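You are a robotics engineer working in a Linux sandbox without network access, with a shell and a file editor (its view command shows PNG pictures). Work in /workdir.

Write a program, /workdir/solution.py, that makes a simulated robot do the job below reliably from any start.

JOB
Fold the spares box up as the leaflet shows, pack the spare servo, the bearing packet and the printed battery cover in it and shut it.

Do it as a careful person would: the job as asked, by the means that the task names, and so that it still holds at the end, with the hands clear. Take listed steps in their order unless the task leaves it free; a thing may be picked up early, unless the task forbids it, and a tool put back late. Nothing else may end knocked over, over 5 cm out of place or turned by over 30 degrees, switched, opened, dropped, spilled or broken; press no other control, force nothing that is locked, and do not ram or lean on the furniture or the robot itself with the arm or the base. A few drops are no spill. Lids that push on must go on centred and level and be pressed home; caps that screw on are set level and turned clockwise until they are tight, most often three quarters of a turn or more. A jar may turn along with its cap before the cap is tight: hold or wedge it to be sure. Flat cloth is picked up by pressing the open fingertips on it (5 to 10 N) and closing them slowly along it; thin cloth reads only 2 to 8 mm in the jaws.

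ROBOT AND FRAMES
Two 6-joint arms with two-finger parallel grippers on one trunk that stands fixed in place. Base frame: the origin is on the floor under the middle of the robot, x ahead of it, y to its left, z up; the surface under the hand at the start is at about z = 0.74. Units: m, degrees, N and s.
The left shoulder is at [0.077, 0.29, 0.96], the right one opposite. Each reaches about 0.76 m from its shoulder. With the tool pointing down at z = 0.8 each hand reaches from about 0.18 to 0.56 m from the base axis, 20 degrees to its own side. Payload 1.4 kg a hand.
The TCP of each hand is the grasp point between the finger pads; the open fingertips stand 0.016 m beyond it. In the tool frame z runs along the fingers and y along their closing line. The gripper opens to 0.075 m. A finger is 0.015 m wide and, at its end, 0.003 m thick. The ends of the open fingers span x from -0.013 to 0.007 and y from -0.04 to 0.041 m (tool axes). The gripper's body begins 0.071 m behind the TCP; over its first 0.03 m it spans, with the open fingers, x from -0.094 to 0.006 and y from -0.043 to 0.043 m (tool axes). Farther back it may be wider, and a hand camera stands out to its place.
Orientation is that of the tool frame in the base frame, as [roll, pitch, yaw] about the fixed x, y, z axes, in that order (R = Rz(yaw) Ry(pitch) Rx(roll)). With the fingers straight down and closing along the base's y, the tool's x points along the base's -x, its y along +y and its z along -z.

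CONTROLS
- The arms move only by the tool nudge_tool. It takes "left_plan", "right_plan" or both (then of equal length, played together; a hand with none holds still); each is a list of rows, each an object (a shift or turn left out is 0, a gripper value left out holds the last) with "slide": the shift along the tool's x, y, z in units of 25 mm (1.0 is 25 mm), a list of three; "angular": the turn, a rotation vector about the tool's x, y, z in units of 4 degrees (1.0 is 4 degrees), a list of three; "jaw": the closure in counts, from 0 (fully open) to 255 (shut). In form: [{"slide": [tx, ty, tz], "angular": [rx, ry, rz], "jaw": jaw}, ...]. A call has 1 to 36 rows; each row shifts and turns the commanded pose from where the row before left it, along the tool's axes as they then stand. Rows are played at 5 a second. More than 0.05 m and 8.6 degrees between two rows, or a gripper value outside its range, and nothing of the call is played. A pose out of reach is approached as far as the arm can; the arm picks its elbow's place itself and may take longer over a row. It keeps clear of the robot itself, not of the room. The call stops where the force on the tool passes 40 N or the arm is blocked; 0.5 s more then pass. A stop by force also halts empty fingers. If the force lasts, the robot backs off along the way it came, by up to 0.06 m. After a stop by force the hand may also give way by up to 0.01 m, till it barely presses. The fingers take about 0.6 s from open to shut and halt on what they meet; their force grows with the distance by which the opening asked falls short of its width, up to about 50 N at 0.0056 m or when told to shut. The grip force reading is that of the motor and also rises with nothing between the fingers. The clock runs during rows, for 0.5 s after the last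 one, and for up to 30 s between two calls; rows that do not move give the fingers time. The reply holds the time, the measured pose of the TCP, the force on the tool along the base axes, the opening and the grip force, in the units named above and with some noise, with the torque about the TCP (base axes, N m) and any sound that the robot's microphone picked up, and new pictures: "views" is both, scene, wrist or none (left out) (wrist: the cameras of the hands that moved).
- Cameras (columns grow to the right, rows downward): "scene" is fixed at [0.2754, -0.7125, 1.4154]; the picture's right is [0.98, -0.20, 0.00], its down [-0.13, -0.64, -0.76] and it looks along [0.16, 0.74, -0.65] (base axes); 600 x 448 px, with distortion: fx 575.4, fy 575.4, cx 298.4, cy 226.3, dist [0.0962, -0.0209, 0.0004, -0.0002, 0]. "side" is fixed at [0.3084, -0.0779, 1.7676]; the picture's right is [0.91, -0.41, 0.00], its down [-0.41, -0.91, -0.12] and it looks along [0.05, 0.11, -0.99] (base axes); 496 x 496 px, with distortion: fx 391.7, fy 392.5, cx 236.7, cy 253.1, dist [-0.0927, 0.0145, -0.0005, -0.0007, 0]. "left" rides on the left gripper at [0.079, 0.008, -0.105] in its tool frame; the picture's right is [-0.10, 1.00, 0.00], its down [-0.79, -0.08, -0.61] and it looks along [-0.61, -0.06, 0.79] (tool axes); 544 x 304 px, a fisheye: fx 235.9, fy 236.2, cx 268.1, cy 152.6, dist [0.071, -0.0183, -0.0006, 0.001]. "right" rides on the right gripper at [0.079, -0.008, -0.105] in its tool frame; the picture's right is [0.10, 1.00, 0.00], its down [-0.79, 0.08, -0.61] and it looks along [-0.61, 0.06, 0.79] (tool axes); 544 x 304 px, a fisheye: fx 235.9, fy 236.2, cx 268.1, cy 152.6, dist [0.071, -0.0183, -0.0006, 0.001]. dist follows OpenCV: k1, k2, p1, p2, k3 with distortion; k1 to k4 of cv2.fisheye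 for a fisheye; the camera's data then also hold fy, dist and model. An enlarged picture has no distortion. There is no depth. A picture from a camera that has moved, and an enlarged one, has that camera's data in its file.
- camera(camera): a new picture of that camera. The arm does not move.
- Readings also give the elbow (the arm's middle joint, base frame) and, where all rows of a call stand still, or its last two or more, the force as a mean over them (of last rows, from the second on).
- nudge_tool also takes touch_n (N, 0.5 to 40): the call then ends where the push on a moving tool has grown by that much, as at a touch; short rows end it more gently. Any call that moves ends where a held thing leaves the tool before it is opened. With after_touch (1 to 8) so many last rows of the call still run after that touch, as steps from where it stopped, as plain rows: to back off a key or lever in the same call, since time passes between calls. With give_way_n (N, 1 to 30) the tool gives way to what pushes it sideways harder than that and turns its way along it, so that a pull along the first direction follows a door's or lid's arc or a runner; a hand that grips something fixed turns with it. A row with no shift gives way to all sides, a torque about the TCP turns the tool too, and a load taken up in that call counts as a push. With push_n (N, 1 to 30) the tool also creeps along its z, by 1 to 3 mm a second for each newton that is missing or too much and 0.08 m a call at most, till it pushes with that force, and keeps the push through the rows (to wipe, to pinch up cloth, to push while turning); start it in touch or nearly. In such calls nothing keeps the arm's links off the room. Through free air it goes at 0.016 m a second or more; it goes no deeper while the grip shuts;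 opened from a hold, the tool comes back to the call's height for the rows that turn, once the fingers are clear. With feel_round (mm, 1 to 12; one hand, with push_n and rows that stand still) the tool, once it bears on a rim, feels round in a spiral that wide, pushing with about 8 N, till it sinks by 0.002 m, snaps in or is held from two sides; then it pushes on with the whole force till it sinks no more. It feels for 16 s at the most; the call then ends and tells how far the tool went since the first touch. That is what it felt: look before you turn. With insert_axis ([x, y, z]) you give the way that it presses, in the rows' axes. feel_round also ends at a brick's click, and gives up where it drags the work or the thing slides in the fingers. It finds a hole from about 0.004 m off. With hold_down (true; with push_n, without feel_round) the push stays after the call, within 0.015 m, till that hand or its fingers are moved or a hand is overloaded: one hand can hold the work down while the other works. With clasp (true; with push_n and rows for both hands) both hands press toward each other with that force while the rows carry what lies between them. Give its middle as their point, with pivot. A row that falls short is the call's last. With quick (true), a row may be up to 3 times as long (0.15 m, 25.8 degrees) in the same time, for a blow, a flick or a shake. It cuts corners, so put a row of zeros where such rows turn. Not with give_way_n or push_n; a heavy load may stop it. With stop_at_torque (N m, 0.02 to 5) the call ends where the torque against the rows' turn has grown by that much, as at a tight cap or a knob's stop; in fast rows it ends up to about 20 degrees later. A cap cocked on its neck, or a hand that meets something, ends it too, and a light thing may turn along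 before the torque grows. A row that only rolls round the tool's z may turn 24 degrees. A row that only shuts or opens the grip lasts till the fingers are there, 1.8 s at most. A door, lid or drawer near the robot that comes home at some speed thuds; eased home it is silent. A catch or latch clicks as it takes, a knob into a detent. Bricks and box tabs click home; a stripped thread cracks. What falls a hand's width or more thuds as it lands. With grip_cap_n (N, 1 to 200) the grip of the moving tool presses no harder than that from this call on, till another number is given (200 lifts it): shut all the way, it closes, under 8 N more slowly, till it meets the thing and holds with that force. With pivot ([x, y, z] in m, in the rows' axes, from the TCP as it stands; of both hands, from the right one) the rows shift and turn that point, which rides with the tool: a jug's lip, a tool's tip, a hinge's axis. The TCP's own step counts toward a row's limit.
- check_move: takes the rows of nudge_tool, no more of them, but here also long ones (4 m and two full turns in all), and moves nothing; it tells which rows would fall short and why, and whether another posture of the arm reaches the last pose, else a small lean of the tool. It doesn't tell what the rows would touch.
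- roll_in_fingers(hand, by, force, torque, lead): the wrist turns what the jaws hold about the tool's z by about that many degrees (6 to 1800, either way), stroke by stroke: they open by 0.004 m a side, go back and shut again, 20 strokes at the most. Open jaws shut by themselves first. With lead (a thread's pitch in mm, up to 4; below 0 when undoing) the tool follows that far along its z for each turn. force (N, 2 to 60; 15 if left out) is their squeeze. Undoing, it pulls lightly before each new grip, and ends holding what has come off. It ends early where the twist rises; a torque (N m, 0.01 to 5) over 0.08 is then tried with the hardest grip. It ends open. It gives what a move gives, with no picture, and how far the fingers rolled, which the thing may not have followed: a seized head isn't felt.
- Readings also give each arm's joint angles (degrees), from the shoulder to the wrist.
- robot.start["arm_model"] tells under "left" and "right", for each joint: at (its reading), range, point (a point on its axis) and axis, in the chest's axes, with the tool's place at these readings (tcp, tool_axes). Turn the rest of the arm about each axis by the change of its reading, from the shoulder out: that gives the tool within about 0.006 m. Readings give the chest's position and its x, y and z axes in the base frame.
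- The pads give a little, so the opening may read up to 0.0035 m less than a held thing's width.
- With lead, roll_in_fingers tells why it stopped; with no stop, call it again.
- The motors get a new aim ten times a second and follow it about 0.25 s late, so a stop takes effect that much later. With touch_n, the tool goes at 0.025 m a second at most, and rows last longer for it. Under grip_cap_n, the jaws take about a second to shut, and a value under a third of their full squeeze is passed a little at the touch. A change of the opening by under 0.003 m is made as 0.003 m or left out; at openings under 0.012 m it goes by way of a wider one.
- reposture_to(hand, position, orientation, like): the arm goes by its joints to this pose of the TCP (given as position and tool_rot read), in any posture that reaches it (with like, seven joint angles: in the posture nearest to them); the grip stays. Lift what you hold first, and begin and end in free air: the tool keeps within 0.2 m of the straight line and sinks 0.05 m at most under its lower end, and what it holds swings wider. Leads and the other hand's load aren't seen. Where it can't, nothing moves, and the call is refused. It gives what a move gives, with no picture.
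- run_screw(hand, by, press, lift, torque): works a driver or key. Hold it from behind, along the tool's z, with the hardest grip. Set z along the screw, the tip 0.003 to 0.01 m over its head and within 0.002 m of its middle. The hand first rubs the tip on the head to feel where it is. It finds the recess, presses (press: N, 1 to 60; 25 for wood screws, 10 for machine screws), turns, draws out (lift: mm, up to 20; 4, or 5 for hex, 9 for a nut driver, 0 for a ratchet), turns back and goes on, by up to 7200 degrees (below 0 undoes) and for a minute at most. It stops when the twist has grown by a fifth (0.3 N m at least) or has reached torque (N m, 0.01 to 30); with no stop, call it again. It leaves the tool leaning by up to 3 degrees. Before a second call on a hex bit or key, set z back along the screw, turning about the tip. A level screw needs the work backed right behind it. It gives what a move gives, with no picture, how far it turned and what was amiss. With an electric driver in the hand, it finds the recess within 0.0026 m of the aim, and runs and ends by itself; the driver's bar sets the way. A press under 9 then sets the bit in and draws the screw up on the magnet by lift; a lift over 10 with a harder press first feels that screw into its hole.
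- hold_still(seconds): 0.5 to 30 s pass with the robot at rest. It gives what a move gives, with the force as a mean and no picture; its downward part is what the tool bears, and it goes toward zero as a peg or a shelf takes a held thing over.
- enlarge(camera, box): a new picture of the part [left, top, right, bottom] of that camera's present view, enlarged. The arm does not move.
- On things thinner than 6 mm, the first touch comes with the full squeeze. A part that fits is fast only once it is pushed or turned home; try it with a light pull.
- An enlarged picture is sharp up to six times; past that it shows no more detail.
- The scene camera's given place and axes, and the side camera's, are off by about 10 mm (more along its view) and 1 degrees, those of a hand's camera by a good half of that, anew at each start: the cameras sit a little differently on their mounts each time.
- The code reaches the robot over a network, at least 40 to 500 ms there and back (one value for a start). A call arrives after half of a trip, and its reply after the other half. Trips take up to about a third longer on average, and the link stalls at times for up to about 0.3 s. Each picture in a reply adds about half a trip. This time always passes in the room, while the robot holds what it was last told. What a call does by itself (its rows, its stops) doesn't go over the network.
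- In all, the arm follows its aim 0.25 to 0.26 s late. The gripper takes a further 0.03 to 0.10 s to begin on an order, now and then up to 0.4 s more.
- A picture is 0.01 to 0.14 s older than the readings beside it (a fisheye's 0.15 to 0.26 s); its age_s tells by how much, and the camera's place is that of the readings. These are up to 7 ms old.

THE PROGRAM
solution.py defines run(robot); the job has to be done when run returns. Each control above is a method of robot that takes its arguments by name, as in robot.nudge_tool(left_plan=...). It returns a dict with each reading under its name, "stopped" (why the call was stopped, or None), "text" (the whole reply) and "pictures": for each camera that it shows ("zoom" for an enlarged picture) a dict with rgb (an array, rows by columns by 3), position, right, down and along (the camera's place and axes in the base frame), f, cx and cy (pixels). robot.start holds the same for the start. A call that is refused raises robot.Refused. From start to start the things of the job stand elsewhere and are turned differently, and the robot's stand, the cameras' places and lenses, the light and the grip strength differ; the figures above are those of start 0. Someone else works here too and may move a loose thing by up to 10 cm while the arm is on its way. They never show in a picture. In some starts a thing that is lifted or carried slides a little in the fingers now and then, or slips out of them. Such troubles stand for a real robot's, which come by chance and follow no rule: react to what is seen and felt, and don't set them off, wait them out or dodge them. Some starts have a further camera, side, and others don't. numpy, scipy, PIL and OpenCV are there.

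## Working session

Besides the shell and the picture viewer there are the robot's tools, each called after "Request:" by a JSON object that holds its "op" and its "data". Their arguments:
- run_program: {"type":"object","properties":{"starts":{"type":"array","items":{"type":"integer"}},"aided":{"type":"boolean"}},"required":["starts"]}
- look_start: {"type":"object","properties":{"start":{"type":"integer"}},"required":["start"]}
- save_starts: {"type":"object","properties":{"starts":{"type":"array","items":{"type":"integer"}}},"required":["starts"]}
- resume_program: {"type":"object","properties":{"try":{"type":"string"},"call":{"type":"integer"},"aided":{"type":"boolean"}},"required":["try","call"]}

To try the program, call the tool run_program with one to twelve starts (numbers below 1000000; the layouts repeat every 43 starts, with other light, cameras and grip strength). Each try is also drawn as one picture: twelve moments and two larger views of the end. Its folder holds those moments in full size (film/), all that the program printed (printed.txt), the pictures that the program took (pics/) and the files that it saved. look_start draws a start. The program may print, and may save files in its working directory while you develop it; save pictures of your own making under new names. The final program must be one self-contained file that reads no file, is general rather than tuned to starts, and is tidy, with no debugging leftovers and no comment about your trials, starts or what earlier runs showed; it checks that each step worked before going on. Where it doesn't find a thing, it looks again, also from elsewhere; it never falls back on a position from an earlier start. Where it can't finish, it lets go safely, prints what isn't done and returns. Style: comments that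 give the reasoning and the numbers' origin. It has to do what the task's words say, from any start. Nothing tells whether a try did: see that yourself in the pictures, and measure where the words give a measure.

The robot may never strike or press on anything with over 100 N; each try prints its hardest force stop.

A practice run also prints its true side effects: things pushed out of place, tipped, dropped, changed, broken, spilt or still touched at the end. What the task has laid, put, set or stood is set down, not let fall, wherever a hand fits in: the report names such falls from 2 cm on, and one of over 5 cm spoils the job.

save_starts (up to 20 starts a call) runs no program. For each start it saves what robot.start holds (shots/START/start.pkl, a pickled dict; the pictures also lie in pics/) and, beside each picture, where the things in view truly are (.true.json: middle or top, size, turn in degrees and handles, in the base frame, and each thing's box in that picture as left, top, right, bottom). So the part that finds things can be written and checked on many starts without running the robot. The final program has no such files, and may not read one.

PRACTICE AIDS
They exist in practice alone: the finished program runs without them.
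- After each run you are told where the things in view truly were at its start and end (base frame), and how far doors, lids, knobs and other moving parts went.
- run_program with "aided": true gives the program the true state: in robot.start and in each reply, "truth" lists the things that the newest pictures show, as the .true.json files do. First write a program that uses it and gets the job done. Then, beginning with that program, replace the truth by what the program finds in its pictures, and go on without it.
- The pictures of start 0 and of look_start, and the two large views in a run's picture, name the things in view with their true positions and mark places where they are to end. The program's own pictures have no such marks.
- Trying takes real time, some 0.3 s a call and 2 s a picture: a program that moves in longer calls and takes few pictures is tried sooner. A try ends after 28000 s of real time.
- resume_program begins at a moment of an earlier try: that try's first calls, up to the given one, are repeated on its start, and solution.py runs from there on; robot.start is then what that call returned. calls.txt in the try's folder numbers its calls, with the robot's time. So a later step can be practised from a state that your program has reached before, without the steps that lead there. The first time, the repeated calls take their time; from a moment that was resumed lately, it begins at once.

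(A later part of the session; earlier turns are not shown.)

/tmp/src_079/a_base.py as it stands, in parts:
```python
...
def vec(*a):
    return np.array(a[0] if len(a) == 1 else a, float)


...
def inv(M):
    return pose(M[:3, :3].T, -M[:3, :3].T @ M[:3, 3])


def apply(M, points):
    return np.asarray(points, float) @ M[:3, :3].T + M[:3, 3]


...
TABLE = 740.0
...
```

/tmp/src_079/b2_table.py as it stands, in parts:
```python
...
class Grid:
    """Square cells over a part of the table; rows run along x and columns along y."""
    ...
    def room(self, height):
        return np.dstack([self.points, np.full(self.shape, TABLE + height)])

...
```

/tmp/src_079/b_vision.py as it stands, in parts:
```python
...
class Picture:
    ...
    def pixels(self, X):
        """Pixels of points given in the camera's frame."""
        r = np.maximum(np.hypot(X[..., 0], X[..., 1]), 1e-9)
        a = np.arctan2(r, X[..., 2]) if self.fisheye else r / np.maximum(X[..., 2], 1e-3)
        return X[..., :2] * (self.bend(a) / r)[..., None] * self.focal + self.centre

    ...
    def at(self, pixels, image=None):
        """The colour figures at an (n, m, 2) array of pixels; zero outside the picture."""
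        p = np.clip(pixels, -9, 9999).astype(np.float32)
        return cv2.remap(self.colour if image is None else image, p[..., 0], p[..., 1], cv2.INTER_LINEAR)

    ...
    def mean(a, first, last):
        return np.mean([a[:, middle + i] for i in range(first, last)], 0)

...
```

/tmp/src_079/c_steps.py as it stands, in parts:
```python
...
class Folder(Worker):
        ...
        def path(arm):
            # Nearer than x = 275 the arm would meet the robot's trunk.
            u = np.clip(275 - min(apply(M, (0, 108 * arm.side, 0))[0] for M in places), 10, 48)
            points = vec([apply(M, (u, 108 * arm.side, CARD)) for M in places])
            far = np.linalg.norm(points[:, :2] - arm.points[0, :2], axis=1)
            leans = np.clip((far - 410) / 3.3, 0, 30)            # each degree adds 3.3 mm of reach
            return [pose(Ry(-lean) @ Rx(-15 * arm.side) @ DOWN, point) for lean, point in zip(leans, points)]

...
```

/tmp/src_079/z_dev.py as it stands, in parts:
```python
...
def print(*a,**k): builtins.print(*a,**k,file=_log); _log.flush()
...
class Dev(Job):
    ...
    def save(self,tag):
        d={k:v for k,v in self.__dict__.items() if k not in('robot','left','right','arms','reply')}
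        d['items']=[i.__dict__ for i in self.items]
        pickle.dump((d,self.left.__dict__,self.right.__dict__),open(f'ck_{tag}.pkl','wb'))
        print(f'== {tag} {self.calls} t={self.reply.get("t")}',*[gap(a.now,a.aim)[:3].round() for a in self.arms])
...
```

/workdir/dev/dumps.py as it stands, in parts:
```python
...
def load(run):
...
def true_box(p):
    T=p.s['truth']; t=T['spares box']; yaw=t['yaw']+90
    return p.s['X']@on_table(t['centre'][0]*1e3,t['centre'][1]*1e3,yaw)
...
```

```bash
cd /workdir && cat src/a_base.py
```

```text
import re
from contextlib import suppress
from itertools import product

import cv2
import numpy as np
from scipy.optimize import least_squares
from scipy.spatial.transform import Rotation


# ------------------------------------------------------------------ geometry
# Lengths are in mm and angles in degrees; a pose is a 4 x 4 matrix.

def vec(*a):
    return np.array(a[0] if len(a) == 1 else a, float)


def rot(v):
    """Rotation matrix of a rotation vector."""
    return cv2.Rodrigues(np.radians(vec(v)))[0]


def rotvec(R):
    return Rotation.from_matrix(R).as_rotvec(degrees=True)


def Rx(a):
    return rot([a, 0, 0])


def Ry(a):
    return rot([0, a, 0])


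def Rz(a):
    return rot([0, 0, a])


def pose(R=np.eye(3), p=(0, 0, 0)):
    M = np.eye(4)
    M[:3, :3], M[:3, 3] = R, p
    return M


def inv(M):
    return pose(M[:3, :3].T, -M[:3, :3].T @ M[:3, 3])


def apply(M, points):
    return np.asarray(points, float) @ M[:3, :3].T + M[:3, 3]


def about(point, R):
    """The turn R about a point."""
    return pose(R, vec(point) - R @ vec(point))


def twist(x):
    return pose(rot(x[3:6]), x[:3])


def gap(a, b):
    """Shift and turn, in the outer frame, that lead from pose a to pose b."""
    return np.r_[b[:3, 3] - a[:3, 3], rotvec(b[:3, :3] @ a[:3, :3].T)]


def on_table(x, y, yaw):
    return pose(Rz(yaw), (x, y, TABLE))


def yaw_of(M):
    return np.degrees(np.arctan2(M[1, 0], M[0, 0]))


def route(a, b):
    """Nine poses on the table, in even steps from a to b."""
    d = gap(a, b)
    return [on_table(*(a[:2, 3] + t * d[:2]), yaw_of(a) + t * d[5]) for t in np.linspace(0, 1, 9)]


TABLE = 740.0
DOWN = np.diag([-1.0, 1.0, -1.0])        # fingers down, closing along y
MIRROR = np.diag([1.0, -1.0, 1.0, 1.0])  # makes a left-hand pose of a right-hand one
TIP = pose(p=(0, 0, 16))                 # the fingers' ends, seen from the TCP
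OPEN = 75.0


class Failed(Exception):
    """A part of the job could not be done."""


class Stopped(Exception):
    """A move was refused or ended early: on a force, out of reach, or as the work escaped."""


# ---------------------------------------------------------------------- arms

def tool_step(a, b):
    """The TCP's shift and turn, in its own axes, between two poses of the fingertips."""
    return gap(np.eye(4), TIP @ inv(a) @ b @ inv(TIP))


def as_row(x):
    return {'slide': (x[:3] / 25).round(5).tolist(), 'angular': (x[3:] / 4).round(5).tolist()}


class Arm:
    """One arm. Its poses are those of the point midway between the fingers' ends."""

    JOINTS = [0, 1, 3, 4, 5, 6]          # the model's third joint is a dummy
    # How far each joint trails its command in the direction it last moved (its friction
    # over its stiffness); found by comparing commanded with measured joint angles.
    TRAIL = vec(0.24, 0.94, 0.57, 0.62, 0.48, 0.41)
    # The joints' stiffness in N mm per radian: the slope of their torque over their lag.
    STIFFNESS = vec(80, 80, 80, 10, 10, 10) * 1e3
    wrench = np.zeros(6)                 # force (N) and torque (N mm) that the hand is to exert
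    asked = OPEN                         # the opening that the jaws were last told to take

    def __init__(self, name, start):
        self.name = name
        self.side = 1 if name == 'left' else -1
        model, chest = start['arm_model'][name], vec(start['chest position'])
        self.q0 = vec(model['at'])[self.JOINTS]
        self.range = vec(model['range'])[self.JOINTS]
        self.points = (vec(model['point'])[self.JOINTS] + chest) * 1e3
        self.axes = vec(model['axis'])[self.JOINTS]
        self.axes /= np.linalg.norm(self.axes, axis=1)[:, None]
        axes = Rotation.from_matrix(vec(model['tool_axes']).T).as_matrix()
        self.home = pose(axes, (vec(model['tcp']) + chest) * 1e3) @ TIP
        self.offset = np.zeros(6)        # true joint angles minus the readings
        self.mount = np.eye(4)           # true camera pose in its nominal frame
        self.read(start)
        self.resync()

    def forward(self, q):
        """Pose and Jacobian (per degree) at the joint angles q."""
        M, points, axes = np.eye(4), [], []
        for point, axis, angle in zip(self.points, self.axes, q - self.q0):
            points.append(apply(M, point))
            axes.append(M[:3, :3] @ axis)
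            M = M @ about(point, rot(axis * angle))
        M = M @ self.home
        return M, np.vstack([np.radians(np.cross(axes, M[:3, 3] - points)).T, vec(axes).T])

    def solve(self, target, q, margin=2.0):
        """Joint angles near q for a pose, a margin inside their range, and the miss in mm."""
        weight = vec(1, 1, 1, 2, 2, 2)
        low = self.range[:, 0] + self.offset + margin
        high = self.range[:, 1] + self.offset - margin
        for _ in range(30):
            M, J = self.forward(q)
            e, J = gap(M, target) * weight, J * weight[:, None]
            if np.linalg.norm(e) < 0.05:
                break
            pull = J.T @ e
            J = J * ~((q <= low) & (pull < 0) | (q >= high) & (pull > 0))
            dq = np.linalg.solve(J.T @ J + 0.01 * np.eye(6), J.T @ e)
            if np.abs(dq).max() < 0.002:
                break
            q = np.clip(q + dq * min(1, 20 / np.abs(dq).max()), low, high)
        return q, np.linalg.norm(e)

    def read(self, reply):
        n = self.name
        R = Rotation.from_euler('xyz', reply[n + '_tool_rot'], degrees=True).as_matrix()
        self.reading = pose(R, vec(reply[n + '_position']) * 1e3) @ TIP
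        self.q = vec(reply[n + '_joint angles'])[self.JOINTS]
        self.width = reply[n + '_gripper_width'] * 1e3
        self.grip = reply[n + '_finger_force']
        self.force = vec(reply[n + '_wrist_force'])

    def corrected(self, q, reading, offset):
        return self.forward(q + offset)[0] @ inv(self.forward(q)[0]) @ reading

    @property
    def now(self):
        """Where the fingertips truly are."""
        return self.corrected(self.q, self.reading, self.offset)

    @property
    def lag(self):
        """How far the fingertips are kept from their aim."""
        return np.linalg.norm(gap(self.now, self.aim)[:3])

    def resync(self):
        """After a stop the robot takes the measured pose for its command. The arm then settles
        by some millimetres, so the command is only roughly known till the next reposture."""
        self.sent, self.adrift = self.reading, True
        self.aim, self.aim_q, self.lead = self.now, self.q + self.offset, np.zeros(6)
        self.wrench = np.zeros(6)

    def calibrate(self, offset, mount):
        self.aim_q = self.aim_q + offset - self.offset
        self.aim, self.offset, self.mount = self.forward(self.aim_q)[0], offset, mount

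    def spring(self, q, wrench):
        """How far the joints' commands must lie beyond q for the hand to exert a wrench."""
        J = self.forward(q)[1]
        return np.degrees((np.degrees(J[:3].T) @ wrench[:3] + J[3:].T @ wrench[3:]) / self.STIFFNESS)

    def row(self, target, wrench, opening):
        """The row that brings the fingertips to a pose and has them exert a wrench there."""
        q, _ = self.solve(target, self.aim_q)
        self.lead = np.clip(self.lead + 2 * (q - self.aim_q), -self.TRAIL, self.TRAIL)
        x = tool_step(self.sent, self.forward(q - self.offset + self.lead + self.spring(q, wrench))[0])
        # A row may go 50 mm and 8.6 degrees; what is left over goes into the next one.
        x /= max(1, np.linalg.norm(x[:3]) / 49, np.linalg.norm(x[3:]) / 8.5)
        self.aim, self.aim_q, self.wrench = target, q, wrench
        self.sent = self.sent @ inv(TIP) @ twist(x) @ TIP
        if opening is None:
            return as_row(x)
        self.asked = opening
        return {**as_row(x), 'jaw': int(round(255 * np.clip(1 - opening / OPEN, 0, 1)))}

    def facing(self, point):
        """The direction in which the arm points when it reaches for a point."""
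        return np.degrees(np.arctan2(*(point[:2] - self.points[0, :2])[::-1]))

    def spans(self, target):
        """Whether a pose is within the joints' ranges, the elbow bent enough to be exact."""
        q, miss = self.solve(target, self.aim_q)
        return miss < 1 and q[2] > 33


class Way:
    """A waypoint: a pose (None stays), an opening (None stays), and a force that the point
    `finger` mm along the closing line is to exert. All are reached by degrees."""

    def __init__(self, pose=None, width=None, force=(0, 0, 0), finger=0.0):
        self.pose, self.width = pose, width
        self.wrench = np.r_[force, np.cross(pose[:3, 1] * finger, force) if finger else (0, 0, 0)]


class Body:
    """Both arms, moved through lists of fingertip poses."""

    def __init__(self, robot):
        self.robot = robot
        self.left, self.right = Arm('left', robot.start), Arm('right', robot.start)
        self.arms = (self.left, self.right)
        self.reply = robot.start
        self.clicks = 0

    def call(self, control, **arguments):
        try:
            self.reply = getattr(self.robot, control)(**arguments)
        except self.robot.Refused as refusal:
            for arm in self.arms:
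                arm.resync()
            raise Stopped(str(refusal)) from None
        self.clicks += self.reply['text'].count('click')
        for arm in self.arms:
            if arm.name + '_position' in self.reply:
                arm.read(self.reply)
        return self.reply

    def reaches(self, arm, target, margin=9):
        """Whether a hand can come down to a pose without meeting the robot itself. The command,
        which leads the hand and presses, may lie `margin` mm lower and nearer."""
        if not arm.spans(target):
            return False
        end = pose(p=(-margin, 0, -margin)) @ arm.forward(arm.solve(target, arm.aim_q)[0] - arm.offset)[0]
        above = pose(p=(0, 0, 60)) @ end
        rows = [as_row(tool_step(a, b)) for a, b in ((arm.sent, above), (above, end))]
        return 'fall short' not in self.call('check_move', **{arm.name + '_plan': rows})['text']

    def reposture(self, arm, target):
        """Sends an arm to a pose in absolute terms, which makes its command known again."""
        q, _ = arm.solve(target, arm.q0)
        sent = arm.forward(q - arm.offset)[0]
        tcp = sent @ inv(TIP)
        self.call('reposture_to', hand=arm.name, position=(tcp[:3, 3] / 1e3).tolist(),
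                  orientation=Rotation.from_matrix(tcp[:3, :3]).as_euler('xyz', degrees=True).tolist(),
                  like=np.insert(q - arm.offset, 2, 0).tolist())
        arm.resync()
        arm.sent, arm.aim, arm.aim_q, arm.adrift = sent, target, q, False

    def move(self, paths, step=20.0, turn=6.0, rest=0, **options):
        """Plays {arm: [pose or Way, ...]}, at most step mm, turn degrees and 4 N a row."""
        paths = {arm: [w if isinstance(w, Way) else Way(w) for w in path] for arm, path in paths.items()}
        rows = {arm: [(arm.aim, arm.wrench, None)] for arm in paths}
        opening = {arm: arm.width for arm in paths}
        for ways in zip(*paths.values()):
            legs = []
            for arm, way in zip(paths, ways):
                first, wrench, _ = rows[arm][-1]
                legs.append((arm, way, first, gap(first, first if way.pose is None else way.pose), wrench))
            count = max(max(np.linalg.norm(d[:3]) / step, np.linalg.norm(d[3:]) / turn,
                            np.linalg.norm((way.wrench - wrench)[:3]) / 4) for _, way, _, d, wrench in legs)
            count = max(1, int(np.ceil(count - 1e-6)))
            for arm, way, first, d, wrench in legs:
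                rows[arm] += [(pose(rot(d[3:] * t) @ first[:3, :3], first[:3, 3] + d[:3] * t),
                               wrench + (way.wrench - wrench) * t,
                               None if way.width is None else opening[arm] + (way.width - opening[arm]) * t)
                              for t in np.arange(1, count + 1) / count]
                if way.width is not None:
                    opening[arm] = way.width
        self.play({arm: rows[arm][1:] + rows[arm][-1:] * rest for arm in paths}, options)

    def play(self, rows, options):
        """Sends {arm: [(pose, wrench, opening), ...]} to the robot, 36 rows a call."""
        while any(rows.values()):
            idle = {arm: (arm.aim, arm.wrench, None) for arm in self.arms if arm not in rows}
            plans = {arm.name + '_plan': [arm.row(*row) for row in rows[arm][:36]] for arm in rows}
            reply = self.call('nudge_tool', **plans, **options)
            played, reason = 36, reply['stopped']
            if reason or 'out of reach' in reply['text']:
                for arm in self.arms:
                    arm.resync()
                # Card that open jaws were only guiding also counts as a held thing that left them.
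                slip = re.search(r'row (\d+) \((left|right) hand\): the held thing left', reason or '')
                if not slip or not getattr(self, slip[2]).asked:
                    raise Stopped(reason or 'out of reach')
                played = min(int(slip[1]), len(next(iter(rows.values()))) - 1)
                rows = {**{arm: [row] * len(next(iter(rows.values()))) for arm, row in idle.items()}, **rows}
            rows = {arm: rows[arm][played:] for arm in rows}
```

```bash
cd /workdir && cat > /tmp/wb1.py <<'EOF'
import sys,glob; sys.path.insert(0,'/workdir/dev')
from dumps import *
for f in sorted(glob.glob('/workdir/runs/07[6-9]_start*/dump.pkl')):
    run=f.split('/')[3]
    P,arms=load(run); out=run[4:].ljust(10)
    for n,a in arms.items():
        C=[];T=[]
        for p in [p for p in P[:18] if p.arm is a]:
            box=true_box(P[20]) if len(P)>20 else None
            pts=apply(box,Grid((40,0),vec(180,70),6).room(2)-(0,0,TABLE))
            pix=p.pixels(apply(inv(p.pose),pts)); ok=p.at(pix,1-p.hand)>0.99
            c=p.at(pix,p.rgb)[ok].astype(float)
            if len(c)>50: C.append(np.median(c,0))
        C=vec(C); r=np.log(C[:,[0,2]]/C[:,1:2])
        out+=f' | {np.median(C,0).round()} r/g {np.exp(r[:,0].mean()):.2f} b/g {np.exp(r[:,1].mean()):.2f} sd {r.std(0).round(3)*100}'
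    print(out)
EOF
python3 /tmp/wb1.py
```

```text
start10    | [136. 112.  85.] r/g 1.21 b/g 0.76 sd [0.6 0.6] | [117.  97.  72.] r/g 1.20 b/g 0.74 sd [0.7 0.6]
start12    | [158. 127.  95.] r/g 1.25 b/g 0.75 sd [0.5 0.5] | [146. 121.  94.] r/g 1.20 b/g 0.78 sd [1.2 0.5]
start15    | [145. 121.  89.] r/g 1.20 b/g 0.74 sd [0.7 0.5] | [124.  98.  70.] r/g 1.25 b/g 0.71 sd [0.7 0.6]
start18    | [185. 152. 113.] r/g 1.22 b/g 0.75 sd [0.4 0.9] | [165. 132.  93.] r/g 1.25 b/g 0.70 sd [0.8 1.4]
start19    | [142. 115.  82.] r/g 1.23 b/g 0.71 sd [0.7 0.5] | [128. 108.  77.] r/g 1.18 b/g 0.71 sd [0.5 0.8]
start2     | [132. 106.  77.] r/g 1.25 b/g 0.72 sd [0.7 0.4] | [151. 123.  92.] r/g 1.21 b/g 0.75 sd [1.  0.6]
start4     | [137. 114.  84.] r/g 1.21 b/g 0.74 sd [0.6 0.6] | [130. 110.  82.] r/g 1.18 b/g 0.75 sd [0.7 0.5]
start49    | [140. 110.  79.] r/g 1.26 b/g 0.71 sd [0.8 0.4] | [133. 109.  76.] r/g 1.22 b/g 0.70 sd [0.6 0.5]
start5     | [189. 157. 116.] r/g 1.21 b/g 0.74 sd [0.3 1. ] | [181. 147. 110.] r/g 1.23 b/g 0.76 sd [0.4 1.3]
start56    | [130. 108.  82.] r/g 1.19 b/g 0.77 sd [0.6 0.5] | [120.  99.  76.] r/g 1.22 b/g 0.77 sd [0.5 0.5]
start7     | [142. 116.  87.] r/g 1.23 b/g 0.75 sd [0.7 0.5] | [148. 123.  95.] r/g 1.20 b/g 0.77 sd [1.  0.4]
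start9     | [173. 143. 104.] r/g 1.22 b/g 0.73 sd [0.5 0.7] | [159. 132.  96.] r/g 1.20 b/g 0.73 sd [0.7 0.9]
start19    | [142. 115.  81.] r/g 1.24 b/g 0.70 sd [0.7 0.5] | [128. 108.  77.] r/g 1.18 b/g 0.71 sd [0.4 0.8]
start20    | [129. 103.  74.] r/g 1.24 b/g 0.71 sd [0.7 1.2] | [124.  94.  63.] r/g 1.30 b/g 0.68 sd [0.9 0.8]
start21    | [139. 118.  85.] r/g 1.18 b/g 0.72 sd [0.7 0.5] | [132. 112.  79.] r/g 1.17 b/g 0.71 sd [1.2 0.7]
start22    | [166. 143. 111.] r/g 1.16 b/g 0.78 sd [0.6 0.8] | [145. 124.  95.] r/g 1.18 b/g 0.77 sd [0.8 0.9]
start23    | [129. 113.  87.] r/g 1.15 b/g 0.78 sd [0.9 0.7] | [119. 100.  73.] r/g 1.19 b/g 0.73 sd [1.2 0.7]
start24    | [147. 125.  92.] r/g 1.18 b/g 0.74 sd [0.8 0.5] | [153. 126.  89.] r/g 1.21 b/g 0.71 sd [0.9 1. ]
start25    | [130. 104.  78.] r/g 1.24 b/g 0.75 sd [0.7 0.7] | [117.  97.  73.] r/g 1.21 b/g 0.76 sd [0.3 0.8]
start26    | [130. 107.  79.] r/g 1.21 b/g 0.74 sd [0.9 0.5] | [122. 101.  75.] r/g 1.21 b/g 0.74 sd [0.6 0.7]
start27    | [166. 140. 107.] r/g 1.18 b/g 0.77 sd [0.7 0.5] | [165. 130.  95.] r/g 1.27 b/g 0.73 sd [0.4 1.1]
start28    | [151. 129.  96.] r/g 1.18 b/g 0.75 sd [0.9 0.8] | [147. 121.  88.] r/g 1.22 b/g 0.73 sd [0.7 0.9]
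start29    | [134. 113.  83.] r/g 1.19 b/g 0.74 sd [0.6 0.5] | [118.  99.  73.] r/g 1.20 b/g 0.74 sd [0.3 0.5]
start30    | [124. 105.  78.] r/g 1.18 b/g 0.74 sd [0.5 0.9] | [108.  89.  65.] r/g 1.22 b/g 0.73 sd [0.7 1. ]
start106   | [142. 116.  85.] r/g 1.22 b/g 0.73 sd [0.7 0.6] | [149. 128.  96.] r/g 1.16 b/g 0.75 sd [0.5 0.5]
start23    | [129. 113.  88.] r/g 1.15 b/g 0.78 sd [0.9 0.6] | [119.  99.  73.] r/g 1.19 b/g 0.73 sd [1.1 0.9]
start30    | [124. 105.  78.] r/g 1.18 b/g 0.74 sd [0.5 0.6] | [109.  89.  65.] r/g 1.23 b/g 0.73 sd [0.6 1.1]
start43    | [123. 102.  74.] r/g 1.20 b/g 0.72 sd [0.8 1. ] | [112.  97.  74.] r/g 1.15 b/g 0.76 sd [0.3 0.4]
start44    | [155. 140. 112.] r/g 1.11 b/g 0.80 sd [0.5 0.4] | [147. 128.  99.] r/g 1.15 b/g 0.78 sd [0.6 1. ]
start46    | [184. 155. 112.] r/g 1.19 b/g 0.72 sd [0.4 1. ] | [144. 121.  86.] r/g 1.19 b/g 0.72 sd [0.5 1.4]
start51    | [158. 132.  97.] r/g 1.20 b/g 0.74 sd [0.5 0.6] | [143. 119.  83.] r/g 1.22 b/g 0.70 sd [0.6 0.7]
start54    | [137. 110.  81.] r/g 1.24 b/g 0.73 sd [0.7 0.8] | [138. 112.  82.] r/g 1.23 b/g 0.73 sd [0.8 0.5]
start57    | [130. 110.  83.] r/g 1.18 b/g 0.76 sd [1.1 0.5] | [140. 113.  83.] r/g 1.23 b/g 0.74 sd [1.1 0.7]
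start59    | [134. 117.  91.] r/g 1.15 b/g 0.78 sd [0.4 0.6] | [130. 100.  75.] r/g 1.30 b/g 0.75 sd [0.7 0.9]
start60    | [135. 111.  81.] r/g 1.21 b/g 0.73 sd [0.7 0.6] | [132. 110.  80.] r/g 1.20 b/g 0.72 sd [1.1 0.8]
start73    | [155. 128.  94.] r/g 1.21 b/g 0.74 sd [0.6 0.6] | [155. 126.  92.] r/g 1.22 b/g 0.74 sd [0.9 0.9]
start136   | [140. 126.  98.] r/g 1.10 b/g 0.77 sd [0.7 0.7] | [137. 116.  86.] r/g 1.17 b/g 0.74 sd [0.9 0.6]
start192   | [137. 108.  74.] r/g 1.26 b/g 0.68 sd [0.8 0.5] | [150. 123.  88.] r/g 1.22 b/g 0.71 sd [0.7 0.8]
start238   | [164. 137.  98.] r/g 1.19 b/g 0.72 sd [0.7 0.6] | [143. 118.  84.] r/g 1.20 b/g 0.71 sd [1.2 0.4]
start288   | [122.  99.  72.] r/g 1.23 b/g 0.73 sd [0.9 0.7] | [136. 108.  77.] r/g 1.25 b/g 0.71 sd [1. 1.]
start320   | [113.  93.  67.] r/g 1.22 b/g 0.72 sd [0.3 0.7] | [114.  94.  67.] r/g 1.22 b/g 0.71 sd [0.3 0.6]
start368   | [113.  96.  68.] r/g 1.16 b/g 0.71 sd [0.9 0.6] | [149. 128.  94.] r/g 1.15 b/g 0.73 sd [0.7 0.6]
start396   | [129. 113.  85.] r/g 1.14 b/g 0.75 sd [0.8 0.5] | [141. 117.  87.] r/g 1.20 b/g 0.74 sd [1.  0.6]
start432   | [135. 117.  87.] r/g 1.16 b/g 0.75 sd [0.8 0.4] | [140. 123.  95.] r/g 1.13 b/g 0.77 sd [0.8 0.4]
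start488   | [141. 119.  91.] r/g 1.19 b/g 0.76 sd [0.7 0.5] | [108.  89.  65.] r/g 1.20 b/g 0.74 sd [1.3 0.6]
start528   | [216. 134.  83.] r/g 1.60 b/g 0.61 sd [0.4 0.7] | [153. 125.  88.] r/g 1.23 b/g 0.70 sd [0.8 0.9]
start564   | [136. 109.  78.] r/g 1.25 b/g 0.72 sd [0.3 0.5] | [116.  97.  72.] r/g 1.18 b/g 0.74 sd [0.9 0.9]
start615   | [117.  98.  70.] r/g 1.19 b/g 0.71 sd [0.3 0.6] | [116.  97.  71.] r/g 1.20 b/g 0.73 sd [0.3 0.3]
```

```bash
cd /workdir && ls shots | sort -n | tr '\n' ' '; ls shots/6 shots/6/pics; cat shots/6/pics/000_left.json; du -sh shots; df -h /workdir | tail -1
```

```text
0 1 2 3 4 5 6 7 8 9 10 11 12 13 14 15 16 17 18 19 shots/6:
pics
start.pkl

shots/6/pics:
000_left.json
000_left.png
000_left.true.json
000_right.json
000_right.png
000_right.true.json
000_scene.json
000_scene.png
000_scene.true.json
000_side.json
000_side.png
000_side.true.json
{"position": [0.259, 0.258, 1.0551], "right": [0.0967, 0.9952, -0.0141], "down": [0.7799, -0.0669, 0.6224], "along": [0.6185, -0.0711, -0.7826], "f": 235.9, "cx": 268.1, "cy": 152.6, "fy": 236.2, "dist": [0.071, -0.0183, -0.0006, 0.001], "model": "fisheye", "age_s": 0.186}74M	shots
/dev/vda        252G   10G   72G  13% /
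```

Request:
{"op": "save_starts", "data": {"starts": [1000,1001,1002,1003,1004,1005,1006,1007,1008,1009,1010,1011,1012,1013,1014,1015,1016,1017,1018,1019]}}

```text
shots/1000: start.pkl, pics/000_scene.true.json, pics/000_right.true.json, pics/000_left.true.json, pics/000_side.true.json
shots/1001: start.pkl, pics/000_scene.true.json, pics/000_right.true.json, pics/000_left.true.json, pics/000_side.true.json
shots/1002: start.pkl, pics/000_scene.true.json, pics/000_right.true.json, pics/000_left.true.json, pics/000_side.true.json
shots/1003: start.pkl, pics/000_scene.true.json, pics/000_right.true.json, pics/000_left.true.json, pics/000_side.true.json
shots/1004: start.pkl, pics/000_scene.true.json, pics/000_right.true.json, pics/000_left.true.json, pics/000_side.true.json
shots/1005: start.pkl, pics/000_scene.true.json, pics/000_right.true.json, pics/000_left.true.json, pics/000_side.true.json
shots/1006: start.pkl, pics/000_scene.true.json, pics/000_right.true.json, pics/000_left.true.json, pics/000_side.true.json
shots/1007: start.pkl, pics/000_scene.true.json, pics/000_right.true.json, pics/000_left.true.json, pics/000_side.true.json
shots/1008: start.pkl, pics/000_scene.true.json, pics/000_right.true.json, pics/000_left.true.json, pics/000_side.true.json
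shots/1009: start.pkl, pics/000_scene.true.json, pics/000_right.true.json, pics/000_left.true.json, pics/000_side.true.json
shots/1010: start.pkl, pics/000_scene.true.json, pics/000_right.true.json, pics/000_left.true.json, pics/000_side.true.json
shots/1011: start.pkl, pics/000_scene.true.json, pics/000_right.true.json, pics/000_left.true.json, pics/000_side.true.json
shots/1012: start.pkl, pics/000_scene.true.json, pics/000_right.true.json, pics/000_left.true.json, pics/000_side.true.json
shots/1013: start.pkl, pics/000_scene.true.json, pics/000_right.true.json, pics/000_left.true.json, pics/000_side.true.json
shots/1014: start.pkl, pics/000_scene.true.json, pics/000_right.true.json, pics/000_left.true.json, pics/000_side.true.json
shots/1015: start.pkl, pics/000_scene.true.json, pics/000_right.true.json, pics/000_left.true.json, pics/000_side.true.json
shots/1016: start.pkl, pics/000_scene.true.json, pics/000_right.true.json, pics/000_left.true.json, pics/000_side.true.json
shots/1017: start.pkl, pics/000_scene.true.json, pics/000_right.true.json, pics/000_left.true.json, pics/000_side.true.json
shots/1018: start.pkl, pics/000_scene.true.json, pics/000_right.true.json, pics/000_left.true.json, pics/000_side.true.json
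shots/1019: start.pkl, pics/000_scene.true.json, pics/000_right.true.json, pics/000_left.true.json, pics/000_side.true.json
```

Request:
{"op": "save_starts", "data": {"starts": [1032,1033,1034,1035,1036,1037,1038,1039,1040,1041,1042,1043,1044,1045,1046,1047,1048,1049,1050,1051]}}

```text
shots/1032: start.pkl, pics/000_scene.true.json, pics/000_right.true.json, pics/000_left.true.json, pics/000_side.true.json
shots/1033: start.pkl, pics/000_scene.true.json, pics/000_right.true.json, pics/000_left.true.json, pics/000_side.true.json
shots/1034: start.pkl, pics/000_scene.true.json, pics/000_right.true.json, pics/000_left.true.json, pics/000_side.true.json
shots/1035: start.pkl, pics/000_scene.true.json, pics/000_right.true.json, pics/000_left.true.json, pics/000_side.true.json
shots/1036: start.pkl, pics/000_scene.true.json, pics/000_right.true.json, pics/000_left.true.json, pics/000_side.true.json
shots/1037: start.pkl, pics/000_scene.true.json, pics/000_right.true.json, pics/000_left.true.json, pics/000_side.true.json
shots/1038: start.pkl, pics/000_scene.true.json, pics/000_right.true.json, pics/000_left.true.json, pics/000_side.true.json
shots/1039: start.pkl, pics/000_scene.true.json, pics/000_right.true.json, pics/000_left.true.json, pics/000_side.true.json
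shots/1040: start.pkl, pics/000_scene.true.json, pics/000_right.true.json, pics/000_left.true.json, pics/000_side.true.json
shots/1041: start.pkl, pics/000_scene.true.json, pics/000_right.true.json, pics/000_left.true.json, pics/000_side.true.json
shots/1042: start.pkl, pics/000_scene.true.json, pics/000_right.true.json, pics/000_left.true.json, pics/000_side.true.json
shots/1043: start.pkl, pics/000_scene.true.json, pics/000_right.true.json, pics/000_left.true.json, pics/000_side.true.json
shots/1044: start.pkl, pics/000_scene.true.json, pics/000_right.true.json, pics/000_left.true.json, pics/000_side.true.json
shots/1045: start.pkl, pics/000_scene.true.json, pics/000_right.true.json, pics/000_left.true.json, pics/000_side.true.json
shots/1046: start.pkl, pics/000_scene.true.json, pics/000_right.true.json, pics/000_left.true.json, pics/000_side.true.json
shots/1047: start.pkl, pics/000_scene.true.json, pics/000_right.true.json, pics/000_left.true.json, pics/000_side.true.json
shots/1048: start.pkl, pics/000_scene.true.json, pics/000_right.true.json, pics/000_left.true.json, pics/000_side.true.json
shots/1049: start.pkl, pics/000_scene.true.json, pics/000_right.true.json, pics/000_left.true.json, pics/000_side.true.json
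shots/1050: start.pkl, pics/000_scene.true.json, pics/000_right.true.json, pics/000_left.true.json, pics/000_side.true.json
shots/1051: start.pkl, pics/000_scene.true.json, pics/000_right.true.json, pics/000_left.true.json, pics/000_side.true.json
```

Request:
{"op": "save_starts", "data": {"starts": [1075,1076,1077,1078,1079,1080,1081,1082,1083,1084,1085,1086,1087,1088,1089,1090,1091,1092,1093,1094]}}

```text
shots/1075: start.pkl, pics/000_scene.true.json, pics/000_right.true.json, pics/000_left.true.json, pics/000_side.true.json
shots/1076: start.pkl, pics/000_scene.true.json, pics/000_right.true.json, pics/000_left.true.json, pics/000_side.true.json
shots/1077: start.pkl, pics/000_scene.true.json, pics/000_right.true.json, pics/000_left.true.json, pics/000_side.true.json
shots/1078: start.pkl, pics/000_scene.true.json, pics/000_right.true.json, pics/000_left.true.json, pics/000_side.true.json
shots/1079: start.pkl, pics/000_scene.true.json, pics/000_right.true.json, pics/000_left.true.json, pics/000_side.true.json
shots/1080: start.pkl, pics/000_scene.true.json, pics/000_right.true.json, pics/000_left.true.json, pics/000_side.true.json
shots/1081: start.pkl, pics/000_scene.true.json, pics/000_right.true.json, pics/000_left.true.json, pics/000_side.true.json
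shots/1082: start.pkl, pics/000_scene.true.json, pics/000_right.true.json, pics/000_left.true.json, pics/000_side.true.json
shots/1083: start.pkl, pics/000_scene.true.json, pics/000_right.true.json, pics/000_left.true.json, pics/000_side.true.json
shots/1084: start.pkl, pics/000_scene.true.json, pics/000_right.true.json, pics/000_left.true.json, pics/000_side.true.json
shots/1085: start.pkl, pics/000_scene.true.json, pics/000_right.true.json, pics/000_left.true.json, pics/000_side.true.json
shots/1086: start.pkl, pics/000_scene.true.json, pics/000_right.true.json, pics/000_left.true.json, pics/000_side.true.json
shots/1087: start.pkl, pics/000_scene.true.json, pics/000_right.true.json, pics/000_left.true.json, pics/000_side.true.json
shots/1088: start.pkl, pics/000_scene.true.json, pics/000_right.true.json, pics/000_left.true.json, pics/000_side.true.json
shots/1089: start.pkl, pics/000_scene.true.json, pics/000_right.true.json, pics/000_left.true.json, pics/000_side.true.json
shots/1090: start.pkl, pics/000_scene.true.json, pics/000_right.true.json, pics/000_left.true.json, pics/000_side.true.json
shots/1091: start.pkl, pics/000_scene.true.json, pics/000_right.true.json, pics/000_left.true.json, pics/000_side.true.json
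shots/1092: start.pkl, pics/000_scene.true.json, pics/000_right.true.json, pics/000_left.true.json, pics/000_side.true.json
shots/1093: start.pkl, pics/000_scene.true.json, pics/000_right.true.json, pics/000_left.true.json, pics/000_side.true.json
shots/1094: start.pkl, pics/000_scene.true.json, pics/000_right.true.json, pics/000_left.true.json, pics/000_side.true.json
```

Request:
{"op": "save_starts", "data": {"starts": [1129,1130,1131,1132,1133,1134,1135,1136,1137,1138,1139,1140,1141,1142,1143,1144,1145,1146,1147,1148]}}

```text
shots/1129: start.pkl, pics/000_scene.true.json, pics/000_right.true.json, pics/000_left.true.json, pics/000_side.true.json
shots/1130: start.pkl, pics/000_scene.true.json, pics/000_right.true.json, pics/000_left.true.json, pics/000_side.true.json
shots/1131: start.pkl, pics/000_scene.true.json, pics/000_right.true.json, pics/000_left.true.json, pics/000_side.true.json
shots/1132: start.pkl, pics/000_scene.true.json, pics/000_right.true.json, pics/000_left.true.json, pics/000_side.true.json
shots/1133: start.pkl, pics/000_scene.true.json, pics/000_right.true.json, pics/000_left.true.json, pics/000_side.true.json
shots/1134: start.pkl, pics/000_scene.true.json, pics/000_right.true.json, pics/000_left.true.json, pics/000_side.true.json
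shots/1135: start.pkl, pics/000_scene.true.json, pics/000_right.true.json, pics/000_left.true.json, pics/000_side.true.json
shots/1136: start.pkl, pics/000_scene.true.json, pics/000_right.true.json, pics/000_left.true.json, pics/000_side.true.json
shots/1137: start.pkl, pics/000_scene.true.json, pics/000_right.true.json, pics/000_left.true.json, pics/000_side.true.json
shots/1138: start.pkl, pics/000_scene.true.json, pics/000_right.true.json, pics/000_left.true.json, pics/000_side.true.json
shots/1139: start.pkl, pics/000_scene.true.json, pics/000_right.true.json, pics/000_left.true.json, pics/000_side.true.json
shots/1140: start.pkl, pics/000_scene.true.json, pics/000_right.true.json, pics/000_left.true.json, pics/000_side.true.json
shots/1141: start.pkl, pics/000_scene.true.json, pics/000_right.true.json, pics/000_left.true.json, pics/000_side.true.json
shots/1142: start.pkl, pics/000_scene.true.json, pics/000_right.true.json, pics/000_left.true.json, pics/000_side.true.json
shots/1143: start.pkl, pics/000_scene.true.json, pics/000_right.true.json, pics/000_left.true.json, pics/000_side.true.json
shots/1144: start.pkl, pics/000_scene.true.json, pics/000_right.true.json, pics/000_left.true.json, pics/000_side.true.json
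shots/1145: start.pkl, pics/000_scene.true.json, pics/000_right.true.json, pics/000_left.true.json, pics/000_side.true.json
shots/1146: start.pkl, pics/000_scene.true.json, pics/000_right.true.json, pics/000_left.true.json, pics/000_side.true.json
shots/1147: start.pkl, pics/000_scene.true.json, pics/000_right.true.json, pics/000_left.true.json, pics/000_side.true.json
shots/1148: start.pkl, pics/000_scene.true.json, pics/000_right.true.json, pics/000_left.true.json, pics/000_side.true.json
```

```bash
cd /workdir && cat > /tmp/sheet.py <<'EOF'
import sys,glob,numpy as np,cv2
from PIL import Image
S=sorted(int(d.split('/')[-1]) for d in glob.glob('/workdir/shots/*'))
S=[s for s in S if int(sys.argv[1])<=s<int(sys.argv[2])]
ims=[]
for s in S:
    for c in ('left','right'):
        im=cv2.resize(np.array(Image.open(f'/workdir/shots/{s}/pics/000_{c}.png').convert('RGB')),(136,76),interpolation=cv2.INTER_AREA)
        cv2.putText(im,f'{s}{c[0]}',(2,10),0,0.35,(255,255,0)); ims.append(im)
ims+= [ims[0]*0]*(-len(ims)%12)
Image.fromarray(np.vstack([np.hstack(ims[i:i+12]) for i in range(0,len(ims),12)])).save('/tmp/a.png')
EOF
python3 /tmp/sheet.py 1000 2000
```

```text
(no output)
```

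View /tmp/a.png

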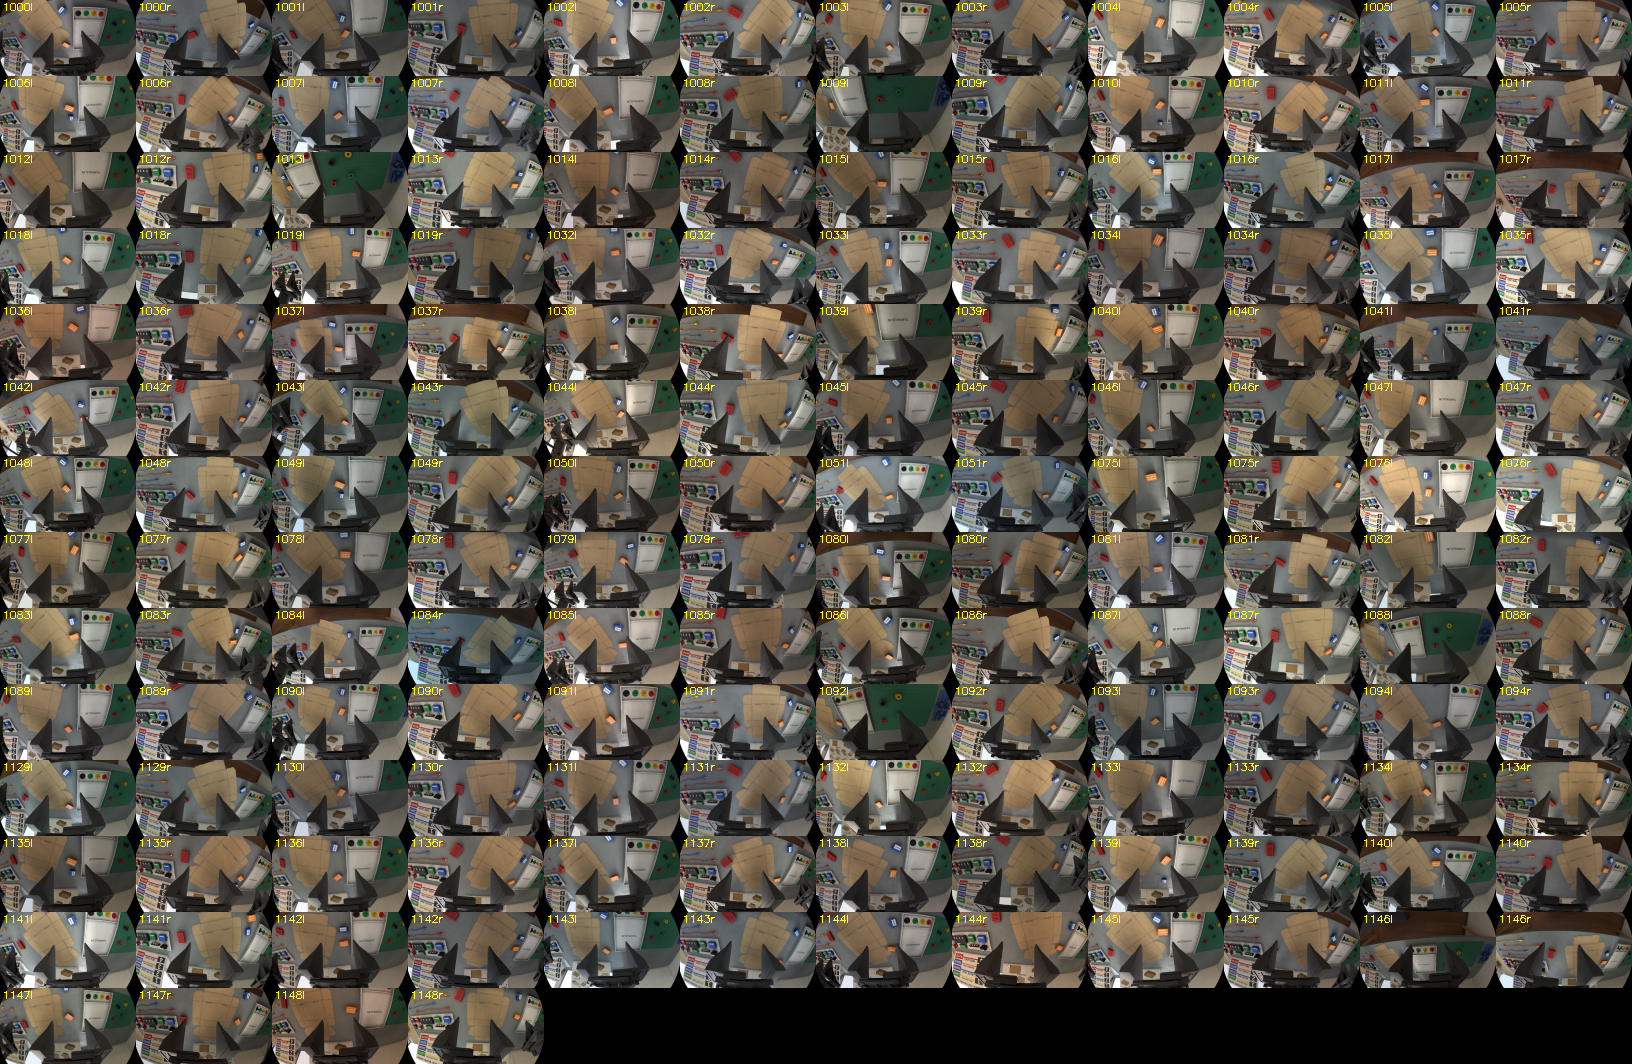

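```bash
cd /workdir && cat > /tmp/wb2.py <<'EOF'
import sys,glob; sys.path.insert(0,'/workdir/dev')
from dumps import *
R=[]
for f in sorted(glob.glob('/workdir/runs/07[6-9]_start*/dump.pkl')):
    run=f.split('/')[3]
    P,arms=load(run)
    for n,a in arms.items():
        C=[];F=[];T=[]
        for p in [p for p in P[:18] if p.arm is a]:
            box=true_box(P[20])
            pts=apply(box,Grid((40,0),vec(180,70),6).room(2)-(0,0,TABLE))
            pix=p.pixels(apply(inv(p.pose),pts)); ok=p.at(pix,1-p.hand)>0.99
            c=p.at(pix,p.rgb)[ok].astype(float)
            if len(c)>50: C.append(np.median(c,0))
            m=cv2.erode(p.hand,np.ones((25,25)))>0; m[-45:]=False
            F.append(p.rgb[m].mean(0)); 
        C=vec(C);F=vec(F)
        R.append((run[4:]+n[0],np.median(C,0),np.median(F[:3],0),np.std(np.log(C[:,1])),np.std(np.log(F[:,[0,2]]/F[:,1:2]),0),m.sum()))
pickle.dump(R,open('/tmp/wb2.pkl','wb'))
C=vec([r[1] for r in R]);F=vec([r[2] for r in R])
lc=np.log(C[:,[0,2]]/C[:,1:2]); lf=np.log(F[:,[0,2]]/F[:,1:2])
np.set_printoptions(precision=3)
print('card',np.exp(np.median(lc,0)),lc.std(0),'finger',np.exp(np.median(lf,0)),lf.std(0),'diff',(lc-lf).std(0),np.abs(lc-lf-np.median(lc-lf,0)).max(0))
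print('F',np.percentile(F[:,1],(0,10,50,90,100)),'C/F',np.percentile(C[:,1]/F[:,1],(0,10,50,90,100)),'sd in cam',np.mean([r[3] for r in R]),np.mean([r[4] for r in R],0),R[0][5])
for r,a,b in zip(R,lc,lf):
    if np.abs(a-np.median(lc,0)).max()>0.06: print(r[0],r[1],r[2],np.exp(a),np.exp(b),np.exp(a-b))
EOF
python3 /tmp/wb2.py; cat src/b3_fit.py
```

```text
card [1.206 0.735] [0.042 0.035] finger [1.042 0.952] [0.052 0.043] diff [0.019 0.015] [0.051 0.055]
F [29.703 36.393 45.687 57.06  70.575] C/F [1.814 2.091 2.581 3.015 3.771] sd in cam 0.0927425319960034 [0.011 0.015] 16144
start20r [124.  94.  63.] [37.518 32.675 28.445] [1.319 0.67 ] [1.148 0.871] [1.149 0.77 ]
start44l [155. 140. 112.] [49.539 51.866 53.913] [1.107 0.8  ] [0.955 1.039] [1.159 0.77 ]
start59r [130. 100.  75.] [41.861 37.21  36.67 ] [1.3  0.75] [1.125 0.985] [1.156 0.761]
start136l [140.  126.5  98. ] [43.672 46.833 47.392] [1.107 0.775] [0.933 1.012] [1.187 0.766]
start192l [137. 108.  74.] [36.61  32.988 28.751] [1.269 0.685] [1.11  0.872] [1.143 0.786]
start528l [216. 134.  83.] [76.505 52.673 40.961] [1.612 0.619] [1.452 0.778] [1.11  0.797]


# ------------------------------------------------------- the box's state, seen

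PANEL_CORNERS = [vec([(*p, CARD / 2) for p in panel[3]]) for panel in PANELS.values()]
RIM_STRETCH = np.cross(RIM_NORMAL, (0, 0, 5))    # the 5 mm of rim that each rim point stands for


class TopView:
    """A picture redrawn on the table's plane, where the box's edges are straight lines."""

    def __init__(self, picture, grid):
        self.grid, self.eye = grid, picture.pose[:3, 3]
        pixels = picture.pixels(apply(inv(picture.pose), grid.room(0)))
        warmth, green, bright, _ = np.moveaxis(picture.at(pixels), 2, 0)
        shown = cv2.erode(picture.at(pixels, 1 - picture.hand), np.ones((5, 5))) > 0.99
        # Strong colours (the items, the floor) and black tell nothing of what lies behind them.
        plain = shown & (bright > 25) & (np.abs(green) < 0.07) & (np.abs(warmth - 0.08) < 0.24)
        lit = warmth[plain & (bright > 60)]
        middle = np.median(lit[lit < np.percentile(lit, 20) + 0.06]) + 0.075 if len(lit) else 0
        tan = green[plain & (bright > 60) & (warmth > middle)]
        plain &= (warmth < middle) | (green > (np.percentile(tan, 70) if len(tan) else 0) - 0.04)
        self.card = (np.clip((warmth - middle) / 0.04, -1, 1) * plain).astype(np.float32)
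        # Squared, a gradient no longer tells light from dark, only the way an edge runs.
        # A change of 4 % in brightness for each mm counts as half an edge; grain stays under it.
        gx, gy = np.gradient(cv2.GaussianBlur(np.log(bright + 10), (0, 0), 0.6), grid.cell)
        edge = (gx + 1j * gy) ** 2 / (gx ** 2 + gy ** 2 + 0.04 ** 2) * shown
        self.edge = cv2.GaussianBlur(edge.real, (0, 0), 1) + 1j * cv2.GaussianBlur(edge.imag, (0, 0), 1)

    def cells(self, points):
        """Where points appear, as (row, column)."""
        d = points - self.eye
        flat = self.eye[:2] + d[:, :2] * ((TABLE - self.eye[2]) / np.minimum(d[:, 2], -20))[:, None]
        return (flat - self.grid.origin) / self.grid.cell

    def draw(self, outlines):
        """The number, counted from 1, of the panel that is seen in each cell; far ones go first."""
        labels = np.zeros(self.grid.shape, np.uint8)
        middles = vec([outline.mean(0) for outline in outlines])
        for k in np.argsort(2 * middles[:, 2] - np.linalg.norm(middles - self.eye, axis=1)):
            polygon = (self.cells(outlines[k])[:, ::-1] * 16).astype(np.int32)
            cv2.fillConvexPoly(labels, polygon, int(k + 1), shift=4)
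        return labels

    def agreement(self, outlines, rims, ends):
        """The card-coloured area less the grey area within the outlines, in mm2, plus 8 mm2 for
        each mm of their visible rims that runs along an edge in the picture."""
        labels = self.draw(outlines)
        area = cv2.mean(self.card, labels)[0] * cv2.countNonZero(labels) * self.grid.cell ** 2
        at = self.cells(rims)
        along = (self.cells(ends) - at) @ (1, 1j) * self.grid.cell
        i, j = np.clip(at.round().astype(int), 1, np.subtract(self.grid.shape, 2)).T
        seen = np.any([labels[i + a, j + b] == RIM_OWNER + 1 for a, b in ((0, 0), (1, 0), (-1, 0), (0, 1), (0, -1))], 0)
        # Rims that appear in one line share its edge.
        _, line, count = np.unique((i // 3 * 1000 + j // 3) * seen, return_inverse=True, return_counts=True)
        fit = -(self.edge[i, j] * along.conj() ** 2).real / (np.abs(along) + 1e-6)
        return area + 8 * np.sum(fit * seen / count[line])

    def misfit(self, outlines):
        """The share of the cells within 15 mm of the box's outline that have the wrong colour."""
        inner = self.draw(outlines) > 0
        band = self.grid.grow(inner, 15) & self.grid.grow(~inner, 15)
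        votes = (self.card * np.where(inner, 1, -1))[band]
        return (np.sum(np.maximum(-votes, 0)) + 100) / (np.sum(np.abs(votes)) + 100)


def fit_box(pictures, box, angles, doubted):
    """Fits the box's pose and its creases' angles to pictures. The doubted creases are tried
    over their whole range. Returns the pose, the angles and the misfit (0 to 1)."""
    grid = Grid(apply(box, (50, 0, 0))[:2], vec(330, 260), 1.5)
    views = [TopView(picture, grid) for picture in pictures]

    def placed(state):
        # The two creases of the front wall's rolled edge bend alike.
        poses = on_table(state['x'], state['y'], state['yaw']) @ vec(list(fold({**state, 'top': state['inner']}).values()))
        return poses, [apply(M, corners) for M, corners in zip(poses, PANEL_CORNERS)]

    def score(state):
        poses, outlines = placed(state)
        M = poses[RIM_OWNER]
        rims, along = (np.einsum('nij,nj->ni', M[:, :3, :3], a) for a in (RIM_POINT, RIM_STRETCH))
        rims += M[:, :3, 3]
        # Where the pictures tell nothing, an angle stays as expected.
        return sum(view.agreement(outlines, rims, rims + along) for view in views) \
            - 2 * sum(abs(state[name] - angles[name]) for name in angles)

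    def settle(state, names, steps):
        top, units = score(state), {'x': 1, 'y': 1, 'yaw': 0.4}      # each moves a rim by about 1 mm
        for step in steps:
            moved = True
            while moved:
                moved = False
                for name, sign in product(names, (1, -1)):
                    trial = {**state, name: state[name] + sign * step * units.get(name, 1.5)}
                    value = score(trial)
                    if value > top:
                        state, top, moved = trial, value, True
        return state

    def scan(state, names):
        choices = [np.arange(-48 if 'ear' in name else 0, 125 if len(names) == 1 else 96, 4 if len(names) == 1 else 9)
                   for name in names]
        return max([state, *({**state, **dict(zip(names, values))} for values in product(*choices))], key=score)

    place = ['x', 'y', 'yaw']
    pairs = [pair for pair in (('front', 'inner'), ('back', 'lid')) if set(pair) <= set(doubted)]
    groups = pairs + [(name,) for name in doubted if name != 'top' and not any(name in pair for pair in pairs)]
    free = place + [name for group in groups for name in group]
    free += [name for name in ('left side', 'right side') if angles[name] > 45 and name not in free]
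    state = settle({'x': box[0, 3], 'y': box[1, 3], 'yaw': yaw_of(box), **angles}, place, (32, 12, 4, 2))
    for _ in range(2):
        for group in groups:
            state = scan(state, group)
        state = settle(state, free, (4, 1.5, 0.6))
    state['top'] = state['inner']
    return (on_table(state['x'], state['y'], state['yaw']), {name: state[name] for name in angles},
            np.mean([view.misfit(placed(state)[1]) for view in views]))
```

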